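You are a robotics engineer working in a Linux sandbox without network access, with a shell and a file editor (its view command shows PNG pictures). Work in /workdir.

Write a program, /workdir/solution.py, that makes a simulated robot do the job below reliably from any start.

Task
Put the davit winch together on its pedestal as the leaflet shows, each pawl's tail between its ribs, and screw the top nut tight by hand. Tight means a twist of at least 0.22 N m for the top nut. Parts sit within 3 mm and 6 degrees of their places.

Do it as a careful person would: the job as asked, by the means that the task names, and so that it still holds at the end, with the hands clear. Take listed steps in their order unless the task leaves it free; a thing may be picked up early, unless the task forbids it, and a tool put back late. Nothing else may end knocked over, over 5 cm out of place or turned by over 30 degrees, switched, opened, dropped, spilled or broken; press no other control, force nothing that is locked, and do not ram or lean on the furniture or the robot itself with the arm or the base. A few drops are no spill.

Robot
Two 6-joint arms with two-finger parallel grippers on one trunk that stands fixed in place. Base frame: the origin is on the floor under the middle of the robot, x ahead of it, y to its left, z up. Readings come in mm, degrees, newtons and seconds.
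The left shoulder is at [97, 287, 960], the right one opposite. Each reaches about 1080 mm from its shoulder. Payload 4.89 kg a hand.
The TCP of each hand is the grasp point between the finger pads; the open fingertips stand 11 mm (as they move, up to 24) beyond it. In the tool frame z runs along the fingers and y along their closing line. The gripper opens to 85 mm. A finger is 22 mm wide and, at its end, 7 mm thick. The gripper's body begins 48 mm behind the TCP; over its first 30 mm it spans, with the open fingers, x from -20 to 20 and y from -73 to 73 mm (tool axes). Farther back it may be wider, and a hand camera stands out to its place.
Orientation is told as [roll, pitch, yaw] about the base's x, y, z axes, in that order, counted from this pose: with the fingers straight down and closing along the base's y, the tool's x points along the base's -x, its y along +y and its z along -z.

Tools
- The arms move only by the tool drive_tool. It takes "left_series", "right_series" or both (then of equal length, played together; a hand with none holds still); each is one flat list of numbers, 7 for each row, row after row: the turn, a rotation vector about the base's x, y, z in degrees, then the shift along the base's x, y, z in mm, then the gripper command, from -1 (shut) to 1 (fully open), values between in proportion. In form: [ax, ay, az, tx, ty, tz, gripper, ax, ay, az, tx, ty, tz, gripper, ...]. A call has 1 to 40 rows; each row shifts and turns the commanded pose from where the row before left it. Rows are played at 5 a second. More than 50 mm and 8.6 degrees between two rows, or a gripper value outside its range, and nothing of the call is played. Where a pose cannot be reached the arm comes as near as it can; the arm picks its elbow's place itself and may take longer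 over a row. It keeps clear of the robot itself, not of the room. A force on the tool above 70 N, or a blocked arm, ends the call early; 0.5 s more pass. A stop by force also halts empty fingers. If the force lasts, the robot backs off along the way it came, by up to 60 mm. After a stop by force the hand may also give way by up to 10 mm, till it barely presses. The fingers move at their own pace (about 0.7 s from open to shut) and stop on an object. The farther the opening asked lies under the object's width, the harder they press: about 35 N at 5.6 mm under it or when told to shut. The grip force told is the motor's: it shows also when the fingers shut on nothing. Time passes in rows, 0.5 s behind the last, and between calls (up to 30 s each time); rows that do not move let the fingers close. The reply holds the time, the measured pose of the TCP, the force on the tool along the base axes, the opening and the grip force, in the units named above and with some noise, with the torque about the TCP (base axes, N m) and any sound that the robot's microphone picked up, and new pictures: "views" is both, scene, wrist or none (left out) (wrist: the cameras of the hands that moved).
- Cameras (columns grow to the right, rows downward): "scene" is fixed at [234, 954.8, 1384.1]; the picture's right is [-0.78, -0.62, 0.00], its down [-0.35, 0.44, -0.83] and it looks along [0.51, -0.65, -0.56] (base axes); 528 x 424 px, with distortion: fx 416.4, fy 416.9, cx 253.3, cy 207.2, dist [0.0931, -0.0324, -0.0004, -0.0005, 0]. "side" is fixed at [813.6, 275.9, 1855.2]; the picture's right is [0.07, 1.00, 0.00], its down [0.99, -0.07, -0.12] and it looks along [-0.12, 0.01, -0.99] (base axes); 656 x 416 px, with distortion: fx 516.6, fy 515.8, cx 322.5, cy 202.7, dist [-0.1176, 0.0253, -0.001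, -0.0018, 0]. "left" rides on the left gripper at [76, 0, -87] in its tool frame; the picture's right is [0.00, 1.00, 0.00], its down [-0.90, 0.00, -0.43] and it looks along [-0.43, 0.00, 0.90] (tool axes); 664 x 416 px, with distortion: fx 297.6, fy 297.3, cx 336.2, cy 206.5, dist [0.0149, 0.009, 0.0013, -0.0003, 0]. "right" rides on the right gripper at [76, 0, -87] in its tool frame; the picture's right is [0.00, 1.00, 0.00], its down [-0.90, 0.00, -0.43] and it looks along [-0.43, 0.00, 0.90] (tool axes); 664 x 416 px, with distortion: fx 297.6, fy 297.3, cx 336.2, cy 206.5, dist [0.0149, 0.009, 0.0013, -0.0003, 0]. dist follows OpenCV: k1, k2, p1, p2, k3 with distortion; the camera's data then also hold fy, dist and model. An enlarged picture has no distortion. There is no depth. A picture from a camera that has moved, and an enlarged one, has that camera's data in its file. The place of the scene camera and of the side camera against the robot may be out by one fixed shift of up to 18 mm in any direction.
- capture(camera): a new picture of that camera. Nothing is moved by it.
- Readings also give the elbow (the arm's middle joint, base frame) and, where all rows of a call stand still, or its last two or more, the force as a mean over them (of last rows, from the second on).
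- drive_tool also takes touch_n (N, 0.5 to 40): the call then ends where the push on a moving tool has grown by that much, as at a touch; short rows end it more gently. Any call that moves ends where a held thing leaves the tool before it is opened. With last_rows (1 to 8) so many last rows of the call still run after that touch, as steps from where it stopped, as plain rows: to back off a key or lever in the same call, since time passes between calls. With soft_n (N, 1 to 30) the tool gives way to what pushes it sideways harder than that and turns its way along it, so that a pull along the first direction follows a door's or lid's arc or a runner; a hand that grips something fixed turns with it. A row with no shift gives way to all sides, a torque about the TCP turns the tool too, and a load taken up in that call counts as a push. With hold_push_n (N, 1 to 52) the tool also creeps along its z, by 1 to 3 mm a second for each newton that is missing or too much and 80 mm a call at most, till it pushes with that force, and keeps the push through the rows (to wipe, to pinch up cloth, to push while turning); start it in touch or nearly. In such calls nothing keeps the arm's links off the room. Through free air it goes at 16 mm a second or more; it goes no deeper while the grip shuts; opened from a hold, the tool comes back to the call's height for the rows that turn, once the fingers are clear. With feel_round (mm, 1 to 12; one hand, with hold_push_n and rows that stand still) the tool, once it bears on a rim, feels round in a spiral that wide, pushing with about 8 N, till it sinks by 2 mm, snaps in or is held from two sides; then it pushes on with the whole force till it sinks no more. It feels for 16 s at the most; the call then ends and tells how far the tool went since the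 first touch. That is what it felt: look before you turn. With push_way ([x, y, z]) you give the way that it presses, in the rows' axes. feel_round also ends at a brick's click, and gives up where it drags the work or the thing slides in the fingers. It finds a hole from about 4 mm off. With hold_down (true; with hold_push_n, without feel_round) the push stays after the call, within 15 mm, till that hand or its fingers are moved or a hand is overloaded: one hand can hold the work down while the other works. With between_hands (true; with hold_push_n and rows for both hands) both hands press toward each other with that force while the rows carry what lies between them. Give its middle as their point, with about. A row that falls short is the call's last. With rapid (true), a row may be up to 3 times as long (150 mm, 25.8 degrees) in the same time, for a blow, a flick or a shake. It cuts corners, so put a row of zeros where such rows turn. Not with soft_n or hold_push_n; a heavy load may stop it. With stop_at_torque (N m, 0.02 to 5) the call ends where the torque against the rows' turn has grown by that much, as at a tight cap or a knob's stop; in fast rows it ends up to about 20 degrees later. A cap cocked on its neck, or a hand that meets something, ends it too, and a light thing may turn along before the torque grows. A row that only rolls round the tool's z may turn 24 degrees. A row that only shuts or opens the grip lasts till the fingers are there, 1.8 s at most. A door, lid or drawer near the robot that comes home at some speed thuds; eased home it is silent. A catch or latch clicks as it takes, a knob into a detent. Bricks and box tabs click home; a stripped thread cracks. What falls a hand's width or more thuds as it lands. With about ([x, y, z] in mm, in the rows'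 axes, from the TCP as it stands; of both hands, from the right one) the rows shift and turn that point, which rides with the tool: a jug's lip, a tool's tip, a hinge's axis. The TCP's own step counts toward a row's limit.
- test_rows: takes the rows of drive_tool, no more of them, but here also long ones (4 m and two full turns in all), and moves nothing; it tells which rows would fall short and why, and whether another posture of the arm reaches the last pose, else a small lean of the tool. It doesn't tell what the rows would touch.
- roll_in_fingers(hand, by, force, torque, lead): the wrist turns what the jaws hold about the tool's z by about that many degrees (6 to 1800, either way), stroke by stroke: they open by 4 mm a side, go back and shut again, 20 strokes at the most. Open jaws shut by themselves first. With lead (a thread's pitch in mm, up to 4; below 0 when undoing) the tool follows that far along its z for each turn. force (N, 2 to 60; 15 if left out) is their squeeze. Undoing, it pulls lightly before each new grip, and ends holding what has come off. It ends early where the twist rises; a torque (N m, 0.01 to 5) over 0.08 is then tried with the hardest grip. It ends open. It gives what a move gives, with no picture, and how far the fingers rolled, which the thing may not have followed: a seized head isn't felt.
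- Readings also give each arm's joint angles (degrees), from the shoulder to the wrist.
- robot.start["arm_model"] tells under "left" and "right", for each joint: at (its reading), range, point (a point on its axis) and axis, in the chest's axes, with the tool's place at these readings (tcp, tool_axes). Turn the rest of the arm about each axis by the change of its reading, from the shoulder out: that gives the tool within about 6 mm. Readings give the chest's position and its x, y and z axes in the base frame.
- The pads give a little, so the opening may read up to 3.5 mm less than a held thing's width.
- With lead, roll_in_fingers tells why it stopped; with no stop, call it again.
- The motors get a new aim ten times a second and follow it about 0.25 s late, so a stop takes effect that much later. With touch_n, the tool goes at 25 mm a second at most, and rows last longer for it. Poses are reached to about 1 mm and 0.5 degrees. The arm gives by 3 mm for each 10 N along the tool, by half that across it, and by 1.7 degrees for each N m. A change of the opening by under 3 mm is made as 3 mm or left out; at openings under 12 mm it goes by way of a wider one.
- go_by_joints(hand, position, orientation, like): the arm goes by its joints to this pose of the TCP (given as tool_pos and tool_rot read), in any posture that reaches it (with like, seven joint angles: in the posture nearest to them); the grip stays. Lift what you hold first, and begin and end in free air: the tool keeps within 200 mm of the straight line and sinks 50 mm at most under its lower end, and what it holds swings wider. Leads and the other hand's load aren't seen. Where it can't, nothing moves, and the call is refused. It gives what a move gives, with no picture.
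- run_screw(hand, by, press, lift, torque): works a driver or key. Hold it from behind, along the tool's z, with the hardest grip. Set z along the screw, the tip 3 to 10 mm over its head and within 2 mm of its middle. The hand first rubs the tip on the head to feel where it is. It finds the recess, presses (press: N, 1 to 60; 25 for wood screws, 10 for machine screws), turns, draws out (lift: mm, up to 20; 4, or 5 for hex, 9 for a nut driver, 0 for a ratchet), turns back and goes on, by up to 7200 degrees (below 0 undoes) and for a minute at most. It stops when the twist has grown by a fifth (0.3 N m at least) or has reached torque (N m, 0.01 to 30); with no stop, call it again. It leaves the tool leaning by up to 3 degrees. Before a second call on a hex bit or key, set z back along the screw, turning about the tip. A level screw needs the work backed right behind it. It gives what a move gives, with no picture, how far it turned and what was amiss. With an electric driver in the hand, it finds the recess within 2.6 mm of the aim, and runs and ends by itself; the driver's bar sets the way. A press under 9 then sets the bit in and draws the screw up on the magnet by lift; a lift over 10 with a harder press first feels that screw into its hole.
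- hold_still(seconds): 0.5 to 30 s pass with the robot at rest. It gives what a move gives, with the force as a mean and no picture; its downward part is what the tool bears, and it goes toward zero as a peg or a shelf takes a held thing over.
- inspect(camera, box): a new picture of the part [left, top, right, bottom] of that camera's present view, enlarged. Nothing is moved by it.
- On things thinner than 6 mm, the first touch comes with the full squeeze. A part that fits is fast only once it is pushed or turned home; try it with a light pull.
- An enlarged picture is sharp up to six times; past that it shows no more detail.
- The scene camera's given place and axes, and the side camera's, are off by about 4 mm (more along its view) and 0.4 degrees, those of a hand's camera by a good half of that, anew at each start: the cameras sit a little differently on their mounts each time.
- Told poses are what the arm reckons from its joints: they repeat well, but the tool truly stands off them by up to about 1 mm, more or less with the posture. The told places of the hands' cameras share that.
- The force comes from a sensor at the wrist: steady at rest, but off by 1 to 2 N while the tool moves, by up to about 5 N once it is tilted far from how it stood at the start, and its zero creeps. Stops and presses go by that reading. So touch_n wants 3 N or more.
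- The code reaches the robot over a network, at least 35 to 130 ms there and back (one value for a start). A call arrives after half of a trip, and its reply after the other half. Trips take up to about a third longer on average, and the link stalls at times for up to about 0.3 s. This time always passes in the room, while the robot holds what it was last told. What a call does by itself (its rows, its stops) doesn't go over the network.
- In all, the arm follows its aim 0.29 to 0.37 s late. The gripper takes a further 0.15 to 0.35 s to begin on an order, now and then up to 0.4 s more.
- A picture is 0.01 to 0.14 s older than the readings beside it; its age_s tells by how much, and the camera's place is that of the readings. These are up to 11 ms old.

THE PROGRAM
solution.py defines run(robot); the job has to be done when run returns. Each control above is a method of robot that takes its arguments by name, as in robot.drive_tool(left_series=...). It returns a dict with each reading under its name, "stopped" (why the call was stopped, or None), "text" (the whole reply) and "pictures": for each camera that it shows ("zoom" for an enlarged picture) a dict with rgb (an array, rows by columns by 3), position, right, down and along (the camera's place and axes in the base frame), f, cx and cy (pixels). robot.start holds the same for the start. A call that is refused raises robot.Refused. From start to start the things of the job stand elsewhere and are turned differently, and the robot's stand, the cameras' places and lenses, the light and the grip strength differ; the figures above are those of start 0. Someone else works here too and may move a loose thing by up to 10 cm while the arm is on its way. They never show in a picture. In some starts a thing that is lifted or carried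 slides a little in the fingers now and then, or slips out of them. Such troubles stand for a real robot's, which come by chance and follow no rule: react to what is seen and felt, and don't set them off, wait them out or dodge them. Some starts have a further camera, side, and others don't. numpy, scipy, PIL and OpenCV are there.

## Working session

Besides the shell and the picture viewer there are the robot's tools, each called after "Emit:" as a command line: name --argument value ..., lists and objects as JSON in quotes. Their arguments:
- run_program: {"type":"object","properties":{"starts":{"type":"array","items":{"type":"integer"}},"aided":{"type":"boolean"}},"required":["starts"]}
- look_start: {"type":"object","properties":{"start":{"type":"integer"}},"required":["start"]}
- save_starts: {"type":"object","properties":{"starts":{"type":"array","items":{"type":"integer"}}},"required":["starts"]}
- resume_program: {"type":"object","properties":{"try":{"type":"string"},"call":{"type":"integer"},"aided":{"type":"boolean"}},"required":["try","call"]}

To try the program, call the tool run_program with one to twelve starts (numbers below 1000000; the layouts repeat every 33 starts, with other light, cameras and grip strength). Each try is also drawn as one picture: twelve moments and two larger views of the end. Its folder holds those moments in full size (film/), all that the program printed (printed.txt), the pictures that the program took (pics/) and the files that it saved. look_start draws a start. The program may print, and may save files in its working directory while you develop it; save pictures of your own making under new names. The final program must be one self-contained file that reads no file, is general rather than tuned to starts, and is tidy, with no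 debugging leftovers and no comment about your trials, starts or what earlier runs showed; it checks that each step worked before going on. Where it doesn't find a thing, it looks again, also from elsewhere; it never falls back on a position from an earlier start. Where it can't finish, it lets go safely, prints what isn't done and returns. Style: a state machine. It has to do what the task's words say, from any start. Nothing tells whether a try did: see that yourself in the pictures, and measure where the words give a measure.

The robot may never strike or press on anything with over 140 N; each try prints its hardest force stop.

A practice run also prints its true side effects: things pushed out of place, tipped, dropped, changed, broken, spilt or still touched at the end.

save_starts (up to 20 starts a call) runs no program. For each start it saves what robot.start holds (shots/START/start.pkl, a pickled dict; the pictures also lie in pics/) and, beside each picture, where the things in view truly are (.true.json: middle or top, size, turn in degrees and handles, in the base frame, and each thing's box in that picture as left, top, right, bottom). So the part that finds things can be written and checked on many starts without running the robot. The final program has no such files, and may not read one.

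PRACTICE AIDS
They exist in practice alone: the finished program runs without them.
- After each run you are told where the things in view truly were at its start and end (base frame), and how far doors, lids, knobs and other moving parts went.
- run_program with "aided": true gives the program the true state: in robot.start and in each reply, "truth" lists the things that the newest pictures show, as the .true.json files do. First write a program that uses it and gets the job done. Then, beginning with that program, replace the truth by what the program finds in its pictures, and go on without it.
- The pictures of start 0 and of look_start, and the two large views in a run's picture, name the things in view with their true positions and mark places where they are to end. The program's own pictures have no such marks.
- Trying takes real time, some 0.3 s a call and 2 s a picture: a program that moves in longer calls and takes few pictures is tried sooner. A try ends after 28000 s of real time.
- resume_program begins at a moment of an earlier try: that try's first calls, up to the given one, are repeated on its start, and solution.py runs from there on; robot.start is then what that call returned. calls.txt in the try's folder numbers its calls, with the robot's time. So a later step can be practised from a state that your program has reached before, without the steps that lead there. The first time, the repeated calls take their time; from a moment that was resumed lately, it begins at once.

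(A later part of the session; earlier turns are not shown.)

```bash
cd /workdir; cat src/e_site.py; cat src/zz_dev.py; cat build.sh
```

```text
# --------------------------------------------------------------------- what is known of the bench


@dataclass(eq=False)
class Part:
    kind: Kind
    fit: Fit
    fallen: bool = False

    @property
    def ways_up(self):
        """Its poses, with either end as the top where that makes no difference."""
        pose, kind = self.fit.pose, self.kind
        poses = [pose, pose @ Pose().turned((180, 0, 0), kind.centre)][:1 + kind.reversible]
        return [pose for pose in poses if pose.tilt < 125]

    @property
    def placed_shape(self):
        return self.kind.shape, self.fit.pose


class Relief:
    """The heights of the things on the bench, each widened by a margin, on a 1 mm grid."""

    SIZE = 1600

    def __init__(self, middle, bodies):
        self.corner, self.floor = middle[:2] - self.SIZE / 2, middle[2]
        self.solids = sorted((pose @ corners for shape, pose in bodies for corners in shape.corners()),
                             key=lambda corners: corners[:, 2].max())
        self._maps = {}

    def heights(self, margin):
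        if margin not in self._maps:
            self._maps[margin] = np.full((self.SIZE, self.SIZE), self.floor, np.float32)
            rim = hoop(margin)[:, :2]
            for corners in self.solids:
                grown = (corners[:, None, :2] + rim - self.corner).reshape(-1, 2)
                hull = cv2.convexHull(np.rint(grown * 16).astype(np.int32))
                cv2.fillConvexPoly(self._maps[margin], hull, float(corners[:, 2].max()), cv2.LINE_8, 4)
        return self._maps[margin]

    def over(self, points, margin):
        """How high points stand over whatever lies within the margin of them."""
        cells = np.clip((points[..., :2] + (0.5 - self.corner).astype(np.float32)).astype(np.int32), 0, self.SIZE - 1)
        return points[..., 2] - self.heights(margin)[cells[..., 1], cells[..., 0]]

    def room(self, t, R, points, margin):
        """The least height of points in the tool frame over the bench, for some tool poses."""
        world = points.astype(np.float32) @ np.swapaxes(R, -1, -2).astype(np.float32)
        return self.over(world + t[..., None, :].astype(np.float32), margin).min(-1)

    def arm_room(self, arm, t, R):
        return self.over(arm.posture(t, R)[2], 70).min(-1) - 65


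class Site:
    """The pedestal, the parts that sit on it, and those that still lie about.

    Until the bench has been surveyed, the hands keep above a blanket that covers it all.
    """

    def __init__(self, pedestal, blanket):
        self.pedestal, self.bench, self.blanket = pedestal, pedestal, blanket
        self.seated, self.loose, self.mistaken, self.seen_by, self.lost = [], [], [], {}, False

    @property
    def assembly(self):
        return [(PEDESTAL, Pose())] + [(kind.shape, where) for kind, where in self.seated]

    def bodies(self, but=None):
        """All that stands on the bench, as placed shapes."""
        return ([(shape, self.pedestal @ where) for shape, where in self.assembly]
                + [(BENCH, self.bench), (LEAFLET, self.bench)]
                + [part.placed_shape for part in self.loose if part is not but])

    def relief(self, but=None, blanket=0.0):
        cover = Shape().tube(0, 900, 0, max(blanket, self.blanket))
        return Relief(self.pedestal.t, self.bodies(but) + [(cover, self.pedestal)])

    def fit_bench(self, views):
        """Find the boards, which stand a little askew from the pedestal."""
        body, prior = [(BENCH, Pose())], Fit(self.pedestal, spread((30, 30, 0.3), (0.05, 0.05, 8)))
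        guesses = [self.pedestal.turned(yaw * UP) for yaw in np.arange(-12, 12.1, 1.5)]
        fits = [view.locate(body, prior, 60, guesses, span=200) for view in views]
        fits = [fit.loosened(0.7, 0.2) for fit in fits if fit.support > 0.5]
        agreeing = max(([b for b in fits if a.disagreement(b) < 4] for a in fits), key=len, default=[])
        if len(agreeing) < 2:
            raise Trouble("the boards weren't found")
        self.bench = reduce(Fit.fused, agreeing).pose.levelled()

    def screens(self):
        return [(shape, self.pedestal @ where) for shape, where in self.assembly] + [(LEAFLET, self.bench)]

    def sighted_pedestal(self, view, others):
        """The pedestal's pose as a close picture shows it. Each arm reckons it a little differently."""
        known = self.seen_by.get(view.hand) or Fit(self.pedestal, spread(0.7, 0.15))
        fit = view.locate(self.assembly, known.loosened(0.35, 0.15), 4, others=others, span=200)
        trace("pedestal", fit.support, fit.pose.minus(self.pedestal), fit.pose.minus(known.pose)[:3], "noise", view.noise)
        self.lost = fit.support < 0.3
        if self.lost:
            raise Trouble("the pedestal isn't where it was")
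        self.seen_by[view.hand] = known.fused(view.doubted(fit, 12)).loosened(0.05, 0.01)
        return fit.pose

    def sighted_seat(self, view, step, others):
        """A step's seat as a close picture shows it, centred on its guide."""
        pedestal = self.sighted_pedestal(view, others)
        seat = pedestal @ step.seat
        if step.guide:
            kind, where = min((entry for entry in self.seated if entry[0] is step.guide),
                              key=lambda entry: np.linalg.norm(entry[1].t - step.seat.t))
            others = others + [(shape, pedestal @ pose) for shape, pose in self.assembly if pose is not where]
            prior = Fit(pedestal @ where, spread((0.4, 0.4, 0.2), 0.5))
            guide = view.refine(kind.body, prior.pose, prior, others, 5)
            trace("guide", guide.support, guide.pose.minus(prior.pose))
            seat = Pose((*(guide.pose @ (0, 0, kind.height))[:2], seat.t[2]), seat.R)
        return seat.turned(shortest_turn(seat.R[:, 2], UP), seat @ (0, 0, step.mouth[0, 2]))

    def sighted_part(self, view, kind, seat):
        """The fit of a part that should be on a seat, in the pedestal's frame."""
        prior, screens = Fit(seat, spread((1.5, 1.5, 3), (3, 3, 10))), self.screens()
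        fits = [view.refine(kind.body, pose, prior, screens) for pose in kind.phases(seat)]
        fit = max(fits + view.fits(kind.body, prior, 6, kind.phases(seat), screens), key=lambda fit: fit.support)
        fit = view.doubted(fit, kind.radius).seen_from(self.sighted_pedestal(view, [(kind.shape, fit.pose)]))
        return Fit(self.pedestal.inverse() @ seat, spread((0.6, 0.6, 5), (3, 3, 20))).fused(fit)

    def vacant(self, kind, top, eye):
        """Whether a part's top, seen there from the eye, could be other than a known part."""
        def apart(part):
            other = part.fit.pose @ (0, 0, part.kind.height)
            return min(np.linalg.norm(np.cross(other - eye, unit(top - eye))), math.dist(top[:2], other[:2]))
        seated = [Part(kind, Fit(self.pedestal @ where, None)) for kind, where in self.seated[-2:]]
        known = self.loose + [part for part in self.mistaken + seated if part.kind is kind]
        return (self.bench.inverse() @ top)[0] > -230 and all(
            apart(part) > 0.6 * (kind.footprint + part.kind.footprint) for part in known)

    def candidates(self, views, kind, count, fallen):
        """The likeliest places of a kind of part in some pictures: each a part, its top, and the eye."""
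        floor, screens, tried = self.pedestal.t[2] + BOARD, self.screens(), []
        height = self.pedestal.t[2] + kind.height + (min(kind.rests_at, BOARD + 72 * (kind is DRUM)) if fallen else kind.rests_at)
        seen = [(score, top, view) for view in views for score, top in sightings(view, kind, height, fallen)]
        for _, top, view in sorted(seen, key=lambda sighting: -sighting[0]):
            earlier = sum(np.linalg.norm(top - other) < kind.radius + 8 for other in tried)
            if (len(tried) < count and earlier < 2 and self.vacant(kind, top, view.pose.t)
                    and view.shows(top + hoop(kind.radius, 25 * fallen), screens).mean() > 0.7 - 0.3 * fallen):
                tried.append(top)
                if fallen:
                    guesses = [resting(kind, R, top, view.pose.t, floor) for roll in kind.rolls for R in attitudes(kind, roll, 12)]
                else:
                    guesses = [Pose(top - kind.height * UP, R) for R in attitudes(kind, 0, 8)]
                pose = best_outline(view, kind, guesses, 5 + fallen * kind.size / 2)
                scores = [resemblance(other, kind, pose) for other in views if other is view
                          or other.shows(top + hoop(kind.radius + 4), screens).all()]
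                support = (max(scores) + np.median(scores)) / 2
                yield Part(kind, Fit(pose, spread(6, (25, 25, 15)), support), fallen), top, view.pose.t

    def spot(self, views, kinds, least=0.25, fallen=False):
        """Add to the loose parts those of the wanted kinds that the pictures show."""
        wanted = Counter(kinds)
        found = [entry for kind, count in wanted.items() for entry in self.candidates(views, kind, 3 * count + 6, fallen)]
        trace(sorted([(round(p.fit.support, 2), p.kind.name, (self.bench.inverse() @ p.fit.pose.t).round(), round(p.fit.pose.tilt)) for p, _, _ in found], key=lambda e: -e[0])[:4])
        for part, top, eye in sorted(found, key=lambda entry: -entry[0].fit.support):
            if part.fit.support > least and wanted[part.kind] and self.vacant(part.kind, top, eye):
                wanted[part.kind] -= 1
                self.loose.append(part)


def sightings(view, kind, top, fallen):
    """Points at a height where a picture shows a part's face and rims, or a patch of its colour, with scores."""
    cell, ray = float(np.clip(kind.radius / 12, 0.8, 2.5)), view.pose.R[:, 2]
    middle = view.pose.t + ray * (top - view.pose.t[2]) / ray[2]
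    across = unit(view.pose.R[:, 0] * (1, 1, 0))
    u, v = (np.arange(-half, half, cell) for half in 0.55 * view.size * view.pixel_size(middle))
    grid = middle + u[:, None] * across + v[:, None, None] * np.cross(across, UP)
    uv = view.project(grid)
    flat = view.sample(uv)
    like = (view.likeness(flat, kind.colour) * view.inside(uv)).astype(np.float32)
    inner, outer, field_ = kind.bore / cell, kind.radius / cell, grain(flat)

    def share(a, b):
        return cv2.filter2D(like, -1, annulus(a, b))
    scores = [share(inner + 0.5, outer - 0.5) - 0.6 * share(outer + 2, outer + 5)
              + (rim_match(field_, outer) + rim_match(field_, inner + 0.4 if inner else outer)) / 2]
    if fallen and 90 in kind.rolls:
        scores.append(1.5 * (share(0, min(outer, kind.height / cell) * 0.8) - share(kind.size / cell + 1, kind.size / cell + 5)))
    return [(score[at], grid[at]) for score in scores for at in peaks(score * view.inside(uv, 10), int(outer), 8, 0.25)]


def attitudes(kind, roll, step):
    """The orientations of a part that rests at a roll about its x axis."""
    if kind.round and not roll:
        return [pose.R for pose in kind.phases(Pose())]
    return [about_z(yaw) @ turn((roll, 0, 0)) for yaw in range(0, 360, step)]


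def resting(kind, R, point, eye, floor):
    """The pose of a part so turned that rests on a floor, behind a point as the eye sees it."""
    height = floor - ((kind.hull - kind.centre) @ R[2]).min()
    return Pose(eye + (point - eye) * (height - eye[2]) / (point[2] - eye[2]) - R @ kind.centre, R)


def best_outline(view, kind, guesses, reach):
    """The pose near one of some guesses, tipped to suit, at which a part's outline matches best."""
    _, pose = max((view.scan(kind.body, guess, reach) for guess in guesses), key=lambda scan: scan[0])
    scans = [view.scan(kind.body, guess, 5) for guess in tilted(pose, (0, 0, kind.height), kind.most_tilt, 12)]
    return max(scans, key=lambda scan: scan[0] - 0.004 * turn_between(scan[1].R, pose.R))[1]


def resemblance(view, kind, pose):
    """How well a picture shows a part's outline and colour near a pose."""
    outline, pose = view.scan(kind.body, pose, 5)
    if pose.tilt < 60:
        skin = hoop((kind.radius + kind.bore) / 2 if kind.bore else 0.8 * kind.radius, kind.height)
    else:
        skin = np.linspace(0.2, 0.8, 8)[:, None] * kind.height * UP
    face = view.likeness(view.sample(view.project(pose @ skin)[None]), kind.colour).mean()
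    return outline * min(1.0, 0.25 + 1.5 * face)


def recognise(view, part, reach, others):
    """The likely fits of a part near the place where it was seen, however it is tipped or turned."""
    kind, fits = part.kind, []
    pivot = kind.centre if part.fallen else np.array([0, 0, kind.height])
    for roll in kind.rolls if part.fallen else (0,):
        guesses = [Pose(part.fit.pose @ pivot - R @ pivot, R) for R in attitudes(kind, roll, 6)]
        pose = max(guesses, key=lambda guess: view.scan(kind.body, guess, reach, others)[0])
        fits += view.fits(kind.body, Fit(pose, spread(10, 30)), reach, tilted(pose, pivot, kind.most_tilt + 8 * part.fallen), others)
    return sorted((view.doubted(fit, kind.radius) for fit in fits if fit.support > 0.45), key=lambda fit: -fit.support)


def recognise_held(view, kind, expected, others):
    """The fit of a part in the fingers, where it may have slid, or swung about their closing line."""
    axes = view.tool.R
    expected = expected.shifted(axes[:, 1] * ((view.tool.t - expected @ kind.middle) @ axes[:, 1]))
    guesses = [pose.turned(axes[:, 1] * angle) for pose in kind.phases(expected) for angle in range(-40, 41, 8)]
    return view.locate(kind.body, Fit(expected, spread((2.5, 1, 2.5), (3, 8, 3), axes)), 10, guesses, others)


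def confirmed(view, kind, glimpses, others):
    """Of the fits from another picture, the one that this picture bears out best, or None."""
    pairs = [(first, view.doubted(view.locate(kind.body, first.loosened(2, 1), 4, others=others), kind.radius))
             for first in glimpses]
    trace([(a.support, b.support, a.disagreement(b)) for a, b in pairs])
    pairs = [(a, b) for a, b in pairs if b.support > 0.45 and a.disagreement(b) < 5]
    return Fit.fused(*max(pairs, key=lambda pair: pair[0].support + pair[1].support)) if pairs else None


def recognise_pedestal(view, site, reach):
    """The pedestal's fit near where the site has it, or None; its white label tells which way it faces."""
    body, guess = site.assembly, site.pedestal.t
    sight = unit(guess - view.pose.t)
    scans = sorted((view.scan(body, Pose(guess + deeper * sight, about_z(yaw)), reach, span=90)
                    for deeper in range(-60, 61, 15) for yaw in range(0, 180, 6)), key=lambda scan: -scan[0])
    fits = []
    for (_, pose), quarter in itertools.product(scans[:3], range(0, 360, 90)):
        fit = view.locate(body, Fit(pose.turned(quarter * UP), spread(20, (1, 1, 5))), 8, span=120)
        strips = [fit.pose @ np.linspace((x, -40, 12.8), (x, 40, 12.8), 40) for x in (-76, 76)]
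        label, plate = np.median(tint(view.sample(view.project(np.array(strips)))), 1)
        if fit.support > 0.4 and label[0] > plate[0] + 0.2:
            fits.append(fit)
    return max(fits, key=lambda fit: fit.support, default=None)


def hand_eye(views, fits, mount, known):
    """The camera's true mount and the pedestal's pose, from fits of the pedestal and what was known of it."""
    def poses(x):
        return mount.nudged(x[:6]), known.pose.levelled().nudged(np.r_[x[6:9], 0, 0, x[9]])

    def miss(fit, pose):
        return np.linalg.solve(np.linalg.cholesky(fit.cov), fit.pose.minus(pose))

    def misses(x):
        camera, pedestal = poses(x)
        rows = [miss(fit.loosened(0.2, 0.05), view.pose @ (view.tool @ camera).inverse() @ pedestal)
                for view, fit in zip(views, fits)]
        return np.r_[np.concatenate(rows), miss(known, pedestal), x[:3] / 2.5, x[3:6] / 0.3]
    return poses(least_squares(misses, np.zeros(10), loss="soft_l1", f_scale=2.0).x)




# ======================================================= development only
import pickle, traceback, time as _time, base64, io, zlib
np.set_printoptions(precision=2, suppress=True, linewidth=200)


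def _fmt(x):
    if isinstance(x, (float, np.floating)):
        return "%.2f" % x
    if isinstance(x, (list, tuple)):
        return "(" + " ".join(_fmt(y) for y in x) + ")"
    return str(x)


_out, _print = None, print


def trace(*a):
    _print("     ", *[_fmt(x) for x in a], file=_out, flush=True)


def print(*a):
    _print(*a)
    if _out:
        _print("!!", *a, file=_out, flush=True)


def _pack(reply):
    out = dict(reply); out["pictures"] = {}
    for k, p in (reply.get("pictures") or {}).items():
        q = dict(p); q["png"] = cv2.imencode(".png", q.pop("rgb"))[1].tobytes(); out["pictures"][k] = q
    return out


class _Recorder:
    def __init__(self, robot):
        self._robot, self.start, self.Refused = robot, robot.start, robot.Refused
        self._file = open("log.pkl", "wb"); self.count = 0; self.t = 0; self.began = _time.time()
        pickle.dump(("start", {}, _pack(robot.start)), self._file); self._file.flush()

    def __getattr__(self, name):
        if name.startswith("_"):
        def call(**kw):
            self.count += 1
            if _time.time() - self.began > LIMIT:
                raise RuntimeError("watchdog")
            try:
                reply = getattr(self._robot, name)(**kw)
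            except self.Refused as e:
                pickle.dump((name, kw, "REFUSED " + str(e)), self._file); self._file.flush(); raise
            pickle.dump((name, kw, _pack(reply)), self._file); self._file.flush()
            self.t = reply.get("t", self.t)
            if "thud" in reply["text"] or "crack" in reply["text"]:
                trace("SOUND", self.count, [l for l in reply["text"].splitlines() if "thud" in l or "crack" in l])
            return reply
        return call


_CONST = {k: v for k, v in list(globals().items()) if isinstance(v, Kind)}
_CONST.update({"step%d" % i: s for i, s in enumerate(STEPS)})
_CLASSES = {k: v for k, v in list(globals().items()) if isinstance(v, type) and v.__module__ == Job.__module__}


class _P(pickle.Pickler):
    def persistent_id(self, o):
        if isinstance(o, (Kind, Step)):
            return next((k for k, v in _CONST.items() if v is o), None)
        if isinstance(o, type) and _CLASSES.get(o.__name__) is o:
            return "class " + o.__name__
        if o is self.robot:
            return "robot"
        if isinstance(o, np.ndarray) and o.size > 20000:
            return "none"


class _U(pickle.Unpickler):
    def persistent_load(self, k):
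        return self.robot if k == "robot" else None if k == "none" else _CLASSES[k[6:]] if k.startswith("class ") else _CONST[k]


def freeze(job):
    f = io.BytesIO(); p = _P(f); p.robot = job.robot; p.dump(job); return f.getvalue()


def _blank():
    global Arm
    real, Arm = Arm, lambda *a: None
    try:
        return Job(None)
    finally:
        Arm = real


def thaw(blob, robot):
    u = _U(io.BytesIO(blob)); u.robot = robot; job = u.load()
    if job.grip and not hasattr(job.grip, "step"):
        job.arm = job.grip.arm
        job.grip.step = job.todo[0] if job.todo else STEPS[-1]
    for fresh, old in ((Site(Pose(), 0), job.site), (_blank(), job)):
        for k, v in vars(fresh).items():
            if old is not None and not hasattr(old, k):
                setattr(old, k, v)
    return job


RESUME = None
LIMIT = 3300
STOP_AFTER = None
EXPERIMENT = None


def _states(job, state, robot, base, file):
    while state is not State.DONE:
        if STOP_AFTER is not None and len(STEPS) - len(job.todo) >= STOP_AFTER:
            break
        pickle.dump((base + robot.count, robot.count, state.name, len(STEPS) - len(job.todo), freeze(job)), file); file.flush()
        _print("[%d] t%.0f %s %s" % (base + robot.count, robot.t, state.name, job.step.kind.name if job.todo else ""), file=_out, flush=True)
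        state = job.advance(state)


def run(robot):
    global _out
    t0, _out = _time.time(), open("trace.txt", "w")
    robot = _Recorder(robot)
    try:
        if RESUME:
            base, name, blob = min(RESUME, key=lambda e: abs(e[0] - robot.start.get("t", e[0])))[1]
            job, state = thaw(zlib.decompress(base64.b64decode(blob)), robot), State[name]
        else:
            base, job, state = 0, Job(robot), State.FIND_PEDESTAL
        if EXPERIMENT:
            state = EXPERIMENT(job, robot) or State.DONE
        _states(job, state, robot, base, open("states.pkl", "wb"))
    except Exception:
        print(traceback.format_exc())
    print("real time", round(_time.time() - t0), "cpu", round(_time.process_time()))
#!/bin/bash
# usage: build.sh [final | extra.py ...] ; dev builds append src/zz_dev.py and extras
cd /workdir
cat src/[a-y]_*.py src/zz_dev.py > lib.py
if [ "$1" = final ]; then cat src/[a-y]_*.py | grep -v '^ *trace(' > solution.py; else cat lib.py "$@" > solution.py; fi
python3 -m py_compile solution.py
```

```bash
cd /workdir; cat src/c_vision.py; cat tools/tr.sh tools/rp.py tools/resume.py tools/moves.py; nproc; free -g
```

```text
# -------------------------------------------------------------------------------- vision


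# The parts' colours as tints against the picture's brightness, and how far these scatter.
COLOURS = {
    "white": ((0.05, 0.01, 0.55), (0.20, 0.08, 0.30)),
    "steel": ((0.05, 0.04, -0.45), (0.22, 0.08, 0.35)),
    "dark": ((-0.03, 0.0, -0.80), (0.22, 0.08, 0.30)),
    "brass": ((1.15, 0.33, -0.55), (0.30, 0.10, 0.60)),
    "red": ((1.25, -0.23, -0.15), (0.35, 0.12, 0.50)),
    "blue": ((-0.98, 0.05, -0.25), (0.30, 0.12, 0.50)),
}


@dataclass
class Fit:
    """A measured pose, its covariance, and the share of the expected edges that were seen."""
    pose: Pose
    cov: np.ndarray
    support: float = 0.0

    def loosened(self, shift, angle, axes=None):
        return Fit(self.pose, self.cov + spread(shift, angle, axes), self.support)

    def seen_from(self, frame):
        """The same fit, told in another frame."""
        both = np.kron(np.eye(2), frame.R)
        return Fit(frame.inverse() @ self.pose, both.T @ self.cov @ both, self.support)

    def disagreement(self, other):
        """How many standard deviations lie between two fits."""
        gap = other.pose.minus(self.pose)
        return math.sqrt(gap @ np.linalg.solve(self.cov + other.cov, gap))

    def fused(self, other):
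        gain = self.cov @ np.linalg.inv(self.cov + other.cov)
        return Fit(self.pose.nudged(gain @ other.pose.minus(self.pose)), self.cov - gain @ self.cov, other.support)


def tilted(pose, pivot, most, step=8.0):
    """A pose tipped every way, by up to an angle, about one of its points."""
    angles = [(0.0, 0.0)] + [(angle, way) for angle in np.arange(step, most + 1, step)
                             for way in np.linspace(0, 360, int(2 * math.pi * angle / step), endpoint=False)]
    return [pose.turned(pose.R @ about_z(way) @ (angle, 0, 0), pose @ pivot) for angle, way in angles]


def tint(rgb):
    """Colour as logarithms: red over blue, green over the two others, and brightness."""
    red, green, blue = np.moveaxis(np.log(np.asarray(rgb, np.float32) + 8), -1, 0)
    return np.stack([red - blue, green - (red + blue) / 2, (red + green + blue) / 3], -1)


def annulus(inner, outer):
    """A kernel that averages over a ring, with radii in cells."""
    n = math.ceil(outer)
    radius = np.hypot(*np.mgrid[-n:n + 1, -n:n + 1])
    kernel = np.clip(outer + 0.5 - radius, 0, 1) * np.clip(radius - inner + 0.5, 0, 1)
    return (kernel / kernel.sum()).astype(np.float32)


def rim_match(field_, radius):
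    """How well a circle, with a radius in cells, agrees with a grain field at each place."""
    weight = annulus(radius - 0.5, radius + 0.5)
    n = len(weight) // 2
    angle = 2 * np.arctan2(*np.mgrid[-n:n + 1, -n:n + 1])
    return sum(cv2.filter2D(field_[..., k], -1, weight * wave(angle)) for k, wave in enumerate((np.cos, np.sin)))


def peaks(score, gap, count, least):
    """Indices of the highest values of a map, some cells apart."""
    score, found = score.copy(), []
    while len(found) < count and score.max() > least:
        at = np.unravel_index(score.argmax(), score.shape)
        found.append(at)
        score[..., max(at[-2] - gap, 0):at[-2] + gap + 1, max(at[-1] - gap, 0):at[-1] + gap + 1] = least
    return found


def pedestal_guesses(views):
    """Points under a bronze disc on a blue plate, on which the views agree best."""
    cell = 8.0
    grid = np.stack(np.meshgrid(np.arange(540, 1000, 15.0), np.arange(150, 1250, cell),
                                np.arange(-1000, 1000, cell), indexing="ij"), -1)[..., [1, 2, 0]]
    score = np.zeros(grid.shape[:3])
    for view, level in itertools.product(views, range(len(grid))):
        uv = view.project(grid[level] + 16 * UP)
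        warmth = tint(view.sample(uv))[..., 0] * view.inside(uv)
        bronze = cv2.filter2D(np.clip((warmth - 0.6) / 0.25, 0, 1), -1, annulus(0, 50 / cell))
        blue = cv2.filter2D(np.clip((-warmth - 0.2) / 0.2, 0, 1), -1, annulus(62 / cell, 80 / cell))
        score[level] += np.sqrt(np.maximum(bronze * blue, 0))
    return [grid[at] for at in peaks(score, 10, 3, 0.2)]


def grain(image, sigma=0.9, floor=3.0):
    """Edge direction at each pixel as a doubled angle; its size nears 1 at clear edges."""
    smooth = cv2.GaussianBlur(image, (0, 0), sigma)
    gx = cv2.Sobel(smooth, cv2.CV_32F, 1, 0) * (sigma / 8)
    gy = cv2.Sobel(smooth, cv2.CV_32F, 0, 1) * (sigma / 8)
    xx, yy, xy = (gx * gx).sum(2), (gy * gy).sum(2), (gx * gy).sum(2)
    field_ = np.dstack([xx - yy, 2 * xy]) / (xx + yy + floor ** 2)[..., None]
    return cv2.GaussianBlur(field_, (0, 0), 0.8)


def doubled(normals):
    return np.c_[normals[:, 0] ** 2 - normals[:, 1] ** 2, 2 * normals[:, 0] * normals[:, 1]]


class View:
    """One picture, the camera's pose, and the bodies that may stand in its way."""

    def __init__(self, picture, pose=None, screens=()):
        axes = np.array([picture["right"], picture["down"], picture["along"]]).T
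        self.pose = pose or Pose(picture["position"], Rotation.from_matrix(axes).as_matrix())
        self.focal = np.array([picture["f"], picture.get("fy", picture["f"])])
        self.centre = np.array([picture["cx"], picture["cy"]])
        self.dist = np.array(picture.get("dist", np.zeros(5)), float)
        self.image = picture["rgb"].astype(np.float32)
        self.smooth = cv2.GaussianBlur(self.image, (0, 0), 0.9)
        self.size = np.array(self.image.shape[1::-1])
        self.screens = list(screens)
        self.brightness = np.median(tint(self.image[::4, ::4])[..., 2])
        self.noise = np.median(np.linalg.norm(self.smooth[2::4] - self.smooth[:-2:4], axis=2))
        self._grains = {}

    def project(self, points):
        local = (points - self.pose.t) @ self.pose.R
        uv = local[..., :2] / np.maximum(local[..., 2:], 1.0)
        if self.dist.any():
            r2 = np.minimum((uv * uv).sum(-1, keepdims=True), 2.0)
            uv = uv * (1 + r2 * (self.dist[0] + r2 * self.dist[1]))
        return uv * self.focal + self.centre

    def pixel_size(self, point):
        return float((point - self.pose.t) @ self.pose.R[:, 2]) / self.focal[0]

    def inside(self, uv, border=0):
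        return ((uv >= border) & (uv <= self.size - 1 - border)).all(-1)

    def sample(self, uv):
        uv = np.asarray(uv, np.float32)
        return cv2.remap(self.smooth, uv[..., 0], uv[..., 1], cv2.INTER_LINEAR,
                         borderMode=cv2.BORDER_REPLICATE)

    def likeness(self, rgb, colour):
        """How well pixels match a colour, from 0 to 1."""
        typical, scatter = COLOURS[colour]
        return np.exp(-0.5 * (((tint(rgb) - (0, 0, self.brightness) - typical) / scatter) ** 2).sum(-1))

    def shows(self, points, others=()):
        """Which points lie in the picture, clear of the screens and of the other bodies."""
        return self.inside(self.project(points), 3) & in_sight(points, self.pose.t, [*self.screens, *others], 1.0)

    def visible(self, body, pose, others=(), most=1500):
        """The visible edge data of a body (a list of placed shapes), in the body's frame."""
        eye = pose.inverse() @ self.pose.t
        found = [(where, shape.edges(where.inverse() @ eye)) for shape, where in body]
        edges = np.vstack([np.c_[where @ e[:, :3], e[:, 3:6] @ where.R.T, e[:, 6]] for where, e in found])
        edges = edges[self.inside(self.project(pose @ edges[:, :3]), 3)]
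        edges = edges[::1 + len(edges) // most]
        edges = edges[self.shows(pose @ edges[:, :3], others)]
        return edges[in_sight(edges[:, :3], eye, body, -0.3)]

    def trace(self, edges, pose):
        """The pixels of edge points, and the edges' normals there."""
        uv = self.project(pose @ edges[:, :3])
        along = unit(self.project(pose @ (edges[:, :3] + 0.1 * edges[:, 3:6])) - uv)
        return uv, np.c_[-along[:, 1], along[:, 0]]

    def scan(self, body, pose, reach, others=(), span=60):
        """Slide a body across the picture, shrunk till it spans so many pixels; its best score and pose."""
        edges = self.visible(body, pose, others, 350)
        if len(edges) < 15:
            return -1.0, pose
        uv, normals = self.trace(edges, pose)
        pixel = self.pixel_size(pose @ edges[:, :3].mean(0))
        step = int(np.clip(round(np.ptp(uv, axis=0).max() / span), 1, 6))
        n = min(int(reach / pixel / step) + 1, 100)
        if step not in self._grains:
            whole = self.image[:self.size[1] // step * step, :self.size[0] // step * step]
            small = cv2.resize(whole, None, fx=1 / step, fy=1 / step, interpolation=cv2.INTER_AREA)
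            self._grains[step] = np.pad(grain(small), ((102, 102), (102, 102), (0, 0)))
        corner = np.rint((uv + 0.5) / step - 0.5).astype(int) + 102 - n
        windows = sliding_window_view(self._grains[step], (2 * n + 1, 2 * n + 1), (0, 1))
        weights = (doubled(normals) * edges[:, 6:] / edges[:, 6].sum()).astype(np.float32)
        score = np.tensordot(weights, windows[corner[:, 1], corner[:, 0]], 2)
        _, best, _, (u, v) = cv2.minMaxLoc(score)
        return best, pose.shifted(self.pose.R[:, :2] @ (np.array([u - n, v - n]) * step * pixel))

    def nearest_edges(self, uv, normals, reach):
        """Offsets along the normals to the likeliest edge within reach, NaN where there is none."""
        s = np.arange(-round(reach) - 2, round(reach) + 2.01, 0.5)
        at = uv[:, None] + s[None, :, None] * normals[:, None]
        along = 1.5 * normals[:, None, ::-1] * (1, -1)
        before, after = self.sample(at - along), self.sample(at + along)
        profile = (before + self.sample(at) + after) / 3
        slope, s = np.linalg.norm(profile[:, 4:] - profile[:, :-4], axis=2), s[2:-2]
        left, here, right = slope[:, :-2], slope[:, 1:-1], slope[:, 2:]
        least = np.maximum(np.clip(2 * self.noise, 3, 6), 1.2 * np.linalg.norm(after - before, axis=2)[:, 3:-3])
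        merit = np.where((here >= left) & (here > right) & (here > least),
                         np.sqrt(here) * np.exp(-1.5 * (s[1:-1] / reach) ** 2), 0)
        at = np.arange(len(uv)), merit.argmax(1)
        fine = 0.25 * (left[at] - right[at]) / np.minimum(left[at] - 2 * here[at] + right[at], -1e-6)
        return np.where(merit[at] > 0, s[1:-1][at[1]] + fine, np.nan)

    def refine(self, body, start, prior, others=(), widest=10.0):
        """Pull a body's edges onto the picture's, weighed against the prior fit."""
        pose, stiffness = start, np.linalg.inv(prior.cov)
        # The models are good to about 0.15 mm, which in a close picture is more than a pixel.
        scatter = math.hypot(1.0, 0.15 / self.pixel_size(start.t))
        for reach in scatter * np.geomspace(widest / scatter ** 0.5, 2, 6 if widest > 4 else 3):
            edges = self.visible(body, pose, others)
            if len(edges) < 15:
                return Fit(prior.pose, prior.cov)
            uv, normals = self.trace(edges, pose)
            offset = self.nearest_edges(uv, normals, reach)
            seen, expected = np.isfinite(offset), edges[:, 6].sum()
            goal, normals, edges = (uv + offset[:, None] * normals)[seen], normals[seen], edges[seen]
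            for _ in range(3):
                world = pose @ edges[:, :3]
                local = (world - self.pose.t) @ self.pose.R
                miss = ((self.project(world) - goal) * normals).sum(1)
                pull = np.c_[normals, -(normals * local[:, :2]).sum(1) / local[:, 2]]
                pull = (pull * self.focal[0] / local[:, 2:]) @ self.pose.R.T
                jacobian = np.c_[pull, np.cross(world - pose.t, pull) * math.pi / 180]
                # Neighbouring edge points err together, so they count as some forty readings.
                weight = min(1.0, 40 / expected) / (0.6 * scatter) ** 2 / (1 + (miss / max(reach / 3, 0.8 * scatter)) ** 2) ** 2
                information = jacobian.T @ (jacobian * weight[:, None]) + stiffness
                force = jacobian.T @ (weight * miss) + stiffness @ pose.minus(prior.pose)
                pose = pose.nudged(-np.linalg.solve(information, force))
        return Fit(pose, np.linalg.inv(information), np.exp(-0.5 * (miss / scatter) ** 2).sum() / expected)

    def fits(self, body, prior, reach, guesses=(), others=(), span=60):
        """Fits of a body within reach of the prior pose or of other guesses at it, the best first."""
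        scans = [self.scan(body, guess, reach, others, span) for guess in [prior.pose, *guesses]]
        starts = [scans[0][1]]
        for _, pose in sorted(scans[1:], key=lambda scan: -scan[0]):
            if len(starts) < 6 and all(np.linalg.norm(pose.minus(s)) > 10 for s in starts[1:]):
                starts.append(pose)
        fits = [self.refine(body, self.refine(body, start, prior, others).pose, prior, others, 4) for start in starts]
        return sorted(fits, key=lambda fit: -fit.support)

    def locate(self, *arguments, **options):
        return self.fits(*arguments, **options)[0]

    def doubted(self, fit, size):
        """A fit with the doubt added that lies in the camera's pose and in a body's apparent size."""
        sight = fit.pose.t - self.pose.t
        along = np.r_[sight * 0.05 / size, 0, 0, 0]
        return Fit(fit.pose, fit.cov + np.outer(along, along), fit.support).loosened(0.25, 0.4)


#!/bin/bash
# usage: tr.sh RUN [from-pattern] : condensed trace
sed -n "/${2:-.}/,\$p" /workdir/runs/$1/trace.txt | grep -v "CHOOSE\|RELEASE\|APPROACH\|INSPECT [a-z]\|GRASP [a-z]\|INSERT [a-z]\|VERIFY [a-z]\|width\|^      ((\|      seat" | sed 's/stopped in row.*/stop/; s/ noise.*//; s/  */ /g' | cut -c1-120
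# usage: rp.py RUN CALL NSTATES [cols] : replay states from a call, draw the fits -> v/rp.png
from viz import *
import lib
def states(run):
    f=open(f'/workdir/runs/{run}/states.pkl','rb'); L=[]
    while True:
        try: L.append(pickle.load(f))
        except Exception: return L
_logs={}
def job_at(run,call,name=None):
    e=[e for e in states(run) if e[0]==call and name in (None,e[2])][0]
    r=_logs.get(run) or Replay(run); _logs.clear(); _logs[run]=r; r.count=e[1]
    return thaw(e[4],r),State[e[2]],r
VIEWS=[]
_ph=Arm.photograph
def ph(s,*a,**k):
    v=_ph(s,*a,**k); v.items={}; v.call=s.robot.count; VIEWS.append(v); return v
Arm.photograph=ph
_refine,_fits=View.refine,View.fits
def key(body,prior): return (id(body[0][0]),tuple((prior.pose.t/12).round()))
def refine(s,body,start,prior,others=(),*a,**k):
    f=_refine(s,body,start,prior,others,*a,**k)
    if hasattr(s,'items'): s.items[key(body,prior)]=(body,f,others)
    return f
def fits(s,body,prior,reach,guesses=(),others=(),*a,**k):
    F=_fits(s,body,prior,reach,guesses,others,*a,**k)
    if hasattr(s,'items'): s.items[key(body,prior)]=(body,F[0],others)
    return F
View.refine,View.fits=refine,fits
def sheet(cols=2,out='/workdir/v/rp.png',plain=False):
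    ims=[]
    for v in VIEWS:
        if plain: ims.append(draw(v,[],str(v.call)))
        ims.append(draw(v,[(b,f.pose,o) for b,f,o in v.items.values()],'%d '%v.call+' '.join('%.2f'%f.support for b,f,o in v.items.values())))
    cv2.imwrite(out,tile(ims,cols,664,416))
if __name__=='__main__':
    job,st,r=job_at(sys.argv[1],int(sys.argv[2]))
    try:
        for _ in range(int(sys.argv[3])):
            print(r.count,st.name); st=job.advance(st)
            if st is State.DONE: break
    except Diverged as e: print('diverged',e)
    sheet(int(sys.argv[4]) if len(sys.argv)>4 else 2,plain=len(sys.argv)>5)
# usage: resume.py RUN:CALL[:STATE] ... -> writes /tmp/resume.py (append with ./build.sh /tmp/resume.py)
import sys,pickle,zlib,base64
def entries(path):
    f=open(path,'rb')
    while True:
        try: yield pickle.load(f)
        except Exception: return
out=[]
for spec in sys.argv[1:]:
    run,call,*name=spec.split(':')
    hit=next(e for e in entries(f'/workdir/runs/{run}/states.pkl') if e[0]==int(call) and (not name or e[2]==name[0]))
    log=list(entries(f'/workdir/runs/{run}/log.pkl'))[:hit[1]+1]
    r=next(r for _,_,r in log[::-1] if not isinstance(r,str) and 'left_tool_pos' in r)
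    print(hit[:4],r['t'])
    out.append((r['t'],(hit[0],hit[2],base64.b64encode(zlib.compress(hit[4])).decode())))
open('/tmp/resume.py','w').write(f'\nRESUME = {out!r}\n')
from viz import *
L=readlog(sys.argv[1]); a,b=int(sys.argv[2]),int(sys.argv[3])
last={}
def pose(r,h): return Pose(r[h+'_tool_pos'],Rotation.from_euler('xyz',r[h+'_tool_rot'],degrees=True).as_matrix())
for i,(n,k,r) in enumerate(L):
    if isinstance(r,str): print(i,r); continue
    if 't' not in r or 'left_tool_pos' not in r:
        if a<=i<=b: print(i,n)
        continue
    h='left' if 'left_series' in k or k.get('hand')=='left' else 'right'
    if a<=i<=b:
        o={x:y for x,y in k.items() if 'series' not in x}
        if n=='drive_tool':
            S=np.array(k[h+'_series']).reshape(-1,7); P=pose(last,h)
            for s in S: P=P.nudged(np.r_[s[3:6],s[:3]])
            print(i,'t%.1f'%r['t'],h[0],len(S),'cmd',S[:,3:6].sum(0),'err',pose(r,h).minus(P),'F',r[h+'_wrist_force'],'M',r[h+'_moment'],'w',r[h+'_gripper_width'],r[h+'_finger_force'],o or '',(r['stopped'] or '')[:60])
        else: print(i,'t%.1f'%r['t'],n,o,r[h+'_tool_pos'],r[h+'_tool_rot'],r[h+'_wrist_force'],r[h+'_moment'],r[h+'_gripper_width'],r['text'].splitlines()[-2:])
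    last=r
2
               total        used        free      shared  buff/cache   available
Mem:               3           0           3           0           0           3
Swap:              0           0           0
```

```bash
cd /workdir; ls runs | tail -20; ls runs/033_start4 | head -20; grep -n -A200 "CHOOSE drum" runs/033_start4/trace.txt | cut -c1-190 | head -130
```

```text
025_start1
026_start1
027_start1
028_start1
029_start1
030_start1
031_start1
032_start1
033_start10
033_start17
033_start2
033_start20
033_start21
033_start28
033_start32
033_start4
033_start6
033_start7
033_start8
033_start9
calls.txt
film
film.png
log.pkl
pics
printed.txt
solution.py
states.pkl
trace.txt
238:[221] t517 CHOOSE drum
239-[221] t517 INSPECT drum
240-      ((0.65 [ 1.1   3.06 -1.54] 8.47))
241-[224] t528 APPROACH drum
242-      left lean 20.00 cost 0.68 drop 0.00 
243-      ((0.65 0.72 1.43))
244-      at [144.24 345.94  79.37] tilt 8.24
245-[227] t536 GRASP drum
246-      left lean 20.00 cost 0.37 drop 0.00 
247-      miss [ 0.02  0.49  0.21 -0.28 -0.24  0.09] (-0.70 0.00 0.30) None
248-      width 49.20 37.90 (-0.60 0.20 0.20)
249-      width 49.20 (-0.60 -0.10 -5.00)
250-[230] t543 ALIGN drum
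251-      held 0.83 [ 0.03  0.19 -0.34  0.89  0.1  -2.8 ] [0.14 0.05 0.44 0.07 0.08 2.2 ]
252-      pedestal 0.78 [ 0.65 -0.16  0.08 -0.04 -0.03 -0.02] [ 0.12  0.09 -0.1 ] noise 2.59
253-      seat [ 0.57 -0.07  0.08  0.   -0.   -0.02]
254-[233] t548 INSERT drum
255-      short [-0.38  0.66 58.98] [-0.48  0.46 16.68 -0.12 -0.28  0.07] (-0.10 -0.60 -1.90) stopped in row 17 (l
256-      pressed [ 0.82  0.16  3.48 -0.13 -0.38 -0.03] (1.90 -1.30 -1.50) stopped in row 14 (l
257-      short [ 1.42 -0.14  7.08] [ 1.52  0.16  3.68 -0.12 -0.08 -0.03] (-2.20 0.30 -4.20) stopped in row 5 (le
258-      pressed [ 1.42 -0.04  3.18 -0.23 -0.77 -0.17] (-1.30 -0.20 -3.30) stopped in row 8 (le
259-      short [1.62 0.16 6.28] [ 1.52  0.06  3.18 -0.1   0.42 -0.23] (-1.30 -0.60 -3.30) stopped in row 6 (le
260-      pressed [ 1.62 -0.04  1.28  0.17 -0.09 -0.13] (-4.80 0.00 24.20) None
261-[248] t578 RELEASE drum
262-[250] t583 VERIFY drum
263-      pedestal 0.78 [ 0.2  -0.11 -0.12 -0.02 -0.07  0.01] [-0.36  0.12 -0.3 ] noise 2.65
264-      sits 0.81 [ 0.27 -0.03  3.47  0.54  1.89 -4.24]
265-      pedestal 0.75 [ 0.77 -0.07 -0.01 -0.07  0.01  0.05] [ 0.29  0.14 -0.08] noise 2.73
266-      sits 0.83 [ 0.88 -0.2   1.67  1.12  1.12 -0.08]
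267-[254] t591 CHOOSE lower jaw
268-[254] t591 INSPECT lower jaw
269-      ((0.99 [-0.29 -0.03 -0.31] 0.40) (0.99 [-0.29 -0.03 -0.31] 0.40) (0.74 [1.05 4.62 4.42] 4.07))
270-[256] t594 APPROACH lower jaw
271-      left lean 30.00 cost 0.69 drop 0.00 
272-      ((0.99 0.74 1.70) (0.99 0.74 1.70) (0.74 0.96 6.11) (0.74 1.01 3.70) (0.61 0.72 5.13) (0.58 0.90 3.02))
273-      at [ 96.13 175.17  16.07] tilt 2.05
274-[259] t600 GRASP lower jaw
275-      left lean 20.00 cost 0.42 drop 0.00 
276-      miss [21.81  2.89 -2.56 -0.28  0.17 -0.04] (-0.10 -0.30 1.60) stopped in row 16 (left hand): the force on the tool changed by as much as was asked; the commanded pose now lies on t
277-!! GRASP: the fingers met something on their way to the lower jaw
278-[265] t611 RECOVER lower jaw
279-[265] t611 CHOOSE lower jaw
280-[265] t611 INSPECT lower jaw
281-      ((0.89 [ 0.15 -0.03 -0.37] 0.24) (0.89 [ 0.15 -0.03 -0.37] 0.24) (0.86 [ 0.69  0.15 -1.23] 0.45))
282-[267] t614 APPROACH lower jaw
283-      left lean 20.00 cost 0.50 drop 0.00 
284-      ((0.89 0.84 0.93) (0.89 0.84 0.93) (0.86 0.68 0.96) (0.56 0.64 6.14) (0.55 0.94 6.42) (0.54 0.62 7.61))
285-      at [ 96.   175.04  15.89] tilt 0.31
286-[269] t616 GRASP lower jaw
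287-      left lean 30.00 cost 0.55 drop 0.00 
288-      miss [21.25  6.18 -0.36  0.2  -0.27 -0.08] (-0.70 0.20 -0.30) stopped in row 16 (left hand): the force on the tool changed by as much as was asked; the commanded pose now lies on t
289-!! GRASP: the fingers met something on their way to the lower jaw
290-[271] t622 RECOVER lower jaw
291-[271] t622 CHOOSE lower jaw
292-[271] t622 INSPECT lower jaw
293-      ((0.93 [ 0.91  0.04 -0.46] 0.45) (0.93 [ 0.91  0.04 -0.46] 0.45) (0.69 [ 2.41  0.42 -2.66] 0.73))
294-[273] t624 APPROACH lower jaw
295-      left lean 20.00 cost 0.45 drop 0.00 
296-      ((0.93 0.91 0.90) (0.93 0.91 0.90) (0.69 0.58 2.85) (0.63 0.92 4.59) (0.57 0.51 4.42) (0.48 0.59 5.93))
297-      at [ 96.59 174.93  16.17] tilt 0.39
298-[275] t627 GRASP lower jaw
299-      left lean 20.00 cost 0.44 drop 0.00 
300-      miss [20.46  5.92 -1.35 -0.15  0.09  0.18] (-0.40 -0.20 2.50) stopped in row 16 (left hand): the force on the tool changed by as much as was asked; the commanded pose now lies on t
301-!! GRASP: the fingers met something on their way to the lower jaw
302-[281] t638 RECOVER lower jaw
303-[281] t638 CHOOSE lower jaw
304-[281] t638 INSPECT lower jaw
305-      ((0.93 [ 0.74  0.33 -0.24] 0.55) (0.89 [ 0.76  0.34 -0.31] 0.53) (0.89 [ 0.8   0.36 -0.38] 0.50))
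306-[283] t640 APPROACH lower jaw
307-      left lean 20.00 cost 0.43 drop 0.00 
308-      ((0.93 0.58 0.64) (0.89 0.72 0.98) (0.89 1.00 0.71) (0.89 1.00 0.71) (0.64 0.61 4.27) (0.48 0.45 14.90))
309-      at [ 97.37 175.16  16.01] tilt 0.51
310-[285] t643 GRASP lower jaw
311-      left lean 20.00 cost 0.39 drop 0.00 
312-      miss [15.92  3.97 -0.03 -0.5  -0.11 -0.11] (-0.60 0.00 0.30) stopped in row 18 (left hand): the force on the tool changed by as much as was asked; the commanded pose now lies on th
313-!! GRASP: the fingers met something on their way to the lower jaw
314-[289] t651 RECOVER lower jaw
315-[289] t651 CHOOSE lower jaw
316-[289] t651 INSPECT lower jaw
317-      ((1.02 [6.54 1.56 0.28] 0.45) (1.00 [6.52 1.6  0.31] 0.52) (0.95 [6.58 1.57 0.21] 0.41))
318-[291] t654 APPROACH lower jaw
319-      left lean 20.00 cost 0.66 drop 0.00 
320-      ((1.02 0.95 0.84) (1.00 0.94 1.00) (0.95 0.74 0.83) (0.95 0.74 0.83) (0.65 0.90 3.73) (0.61 0.60 7.57))
321-      at [104.17 176.66  16.  ] tilt 0.58
322-[293] t656 GRASP lower jaw
323-      left lean 30.00 cost 0.48 drop 0.00 
324-      miss [21.    4.89 -2.31  0.25  0.2  -0.15] (-1.30 -0.30 0.40) stopped in row 14 (left hand): the force on the tool changed by as much as was asked; the commanded pose now lies on t
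325-!! GRASP: the fingers met something on their way to the lower jaw
326-[299] t666 RECOVER lower jaw
327-[299] t666 CHOOSE lower jaw
328-[299] t666 INSPECT lower jaw
329-      ((0.68 [-3.85 -1.95  4.02] 4.40) (0.59 [-0.63 -0.28  0.88] 6.10) (0.50 [-5.82 -0.64 -0.76] 16.34))
330-[301] t669 APPROACH lower jaw
331-      left lean 20.00 cost 0.48 drop 0.00 
332-      ((0.68 0.97 4.28) (0.59 0.93 3.78) (0.50 0.43 5.99) (0.47 0.93 0.99))
333-      at [103.74 176.    15.93] tilt 3.43
334-[303] t671 GRASP lower jaw
335-      left lean 20.00 cost 1.47 drop 0.00 
336-      miss [ 9.04 -4.32 -0.44  0.21  0.12  0.14] (0.20 -0.50 0.60) stopped in row 20 (left hand): the force on the tool changed by as much as was asked; the commanded pose now lies on th
337-!! GRASP: the fingers met something on their way to the lower jaw
338-[307] t688 RECOVER lower jaw
339-[307] t688 CHOOSE lower jaw
340-[307] t688 INSPECT lower jaw
341-      ((0.92 [ 8.29 -1.79  0.06] 0.44) (0.91 [ 8.24 -1.72  0.18] 0.48) (0.90 [ 8.18 -1.68  0.3 ] 0.40))
342-[309] t691 APPROACH lower jaw
343-      left lean 40.00 cost 1.19 drop 0.00 
344-      ((0.92 0.77 0.71) (0.91 0.85 0.64) (0.90 0.89 0.72) (0.89 0.83 0.70) (0.88 0.77 0.72) (0.77 0.56 2.65))
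345-      at [111.87 173.95  16.21] tilt 0.31
346-[311] t694 GRASP lower jaw
347-      left lean 40.00 cost 1.16 drop 0.00 
348-      miss [ 1.19 -0.13  0.17 -0.02  0.03 -0.09] (0.60 0.90 0.00) None
349-      width 81.10 21.00 (-0.40 -0.70 2.20)
350-      width 81.10 (1.80 0.20 -1.30)
351-[317] t706 ALIGN lower jaw
352-      held 0.64 [ 2.35  0.68  2.21 -3.22 10.65 -1.94] [0.07 0.07 0.18 0.57 0.94 2.95]
353-      pedestal 0.73 [ 0.4   0.09 -0.04 -0.02  0.05  0.01] [-0.14  0.29 -0.04] noise 2.40
354-      guide 0.87 [ 0.19  0.12  0.3  -0.39  0.22  0.01]
355-      seat [ 2.06 -0.26 -0.04  0.    0.    0.01]
356-!! ALIGN: the lower jaw has swung in the fingers
357-[319] t709 RECOVER lower jaw
358-[319] t709 ALIGN lower jaw
359-      held 0.69 [  0.41  -0.08   0.52  -1.62 -17.59  -1.36] [0.05 0.08 0.13 1.   0.95 2.89]
360-      pedestal 0.60 [ 0.65 -0.05 -0.05 -0.04 -0.05 -0.01] [ 0.13  0.09 -0.07] noise 2.35
361-      guide 0.81 [ 0.1   0.28  0.27 -0.46  0.23  0.01]
362-      seat [ 1.97 -0.16 -0.05  0.   -0.   -0.01]
363-!! ALIGN: the lower jaw has swung in the fingers
364-[321] t712 RECOVER lower jaw
365-[325] t721 CHOOSE lower jaw
366-!! Not done: seat the lower jaw, seat the stripper ring, seat the upper jaw, seat the washer, seat the feeder arm, seat the shaft, seat the top nut, tighten the top nut with the feeder a
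367-!! real time 1180 cpu 52
```

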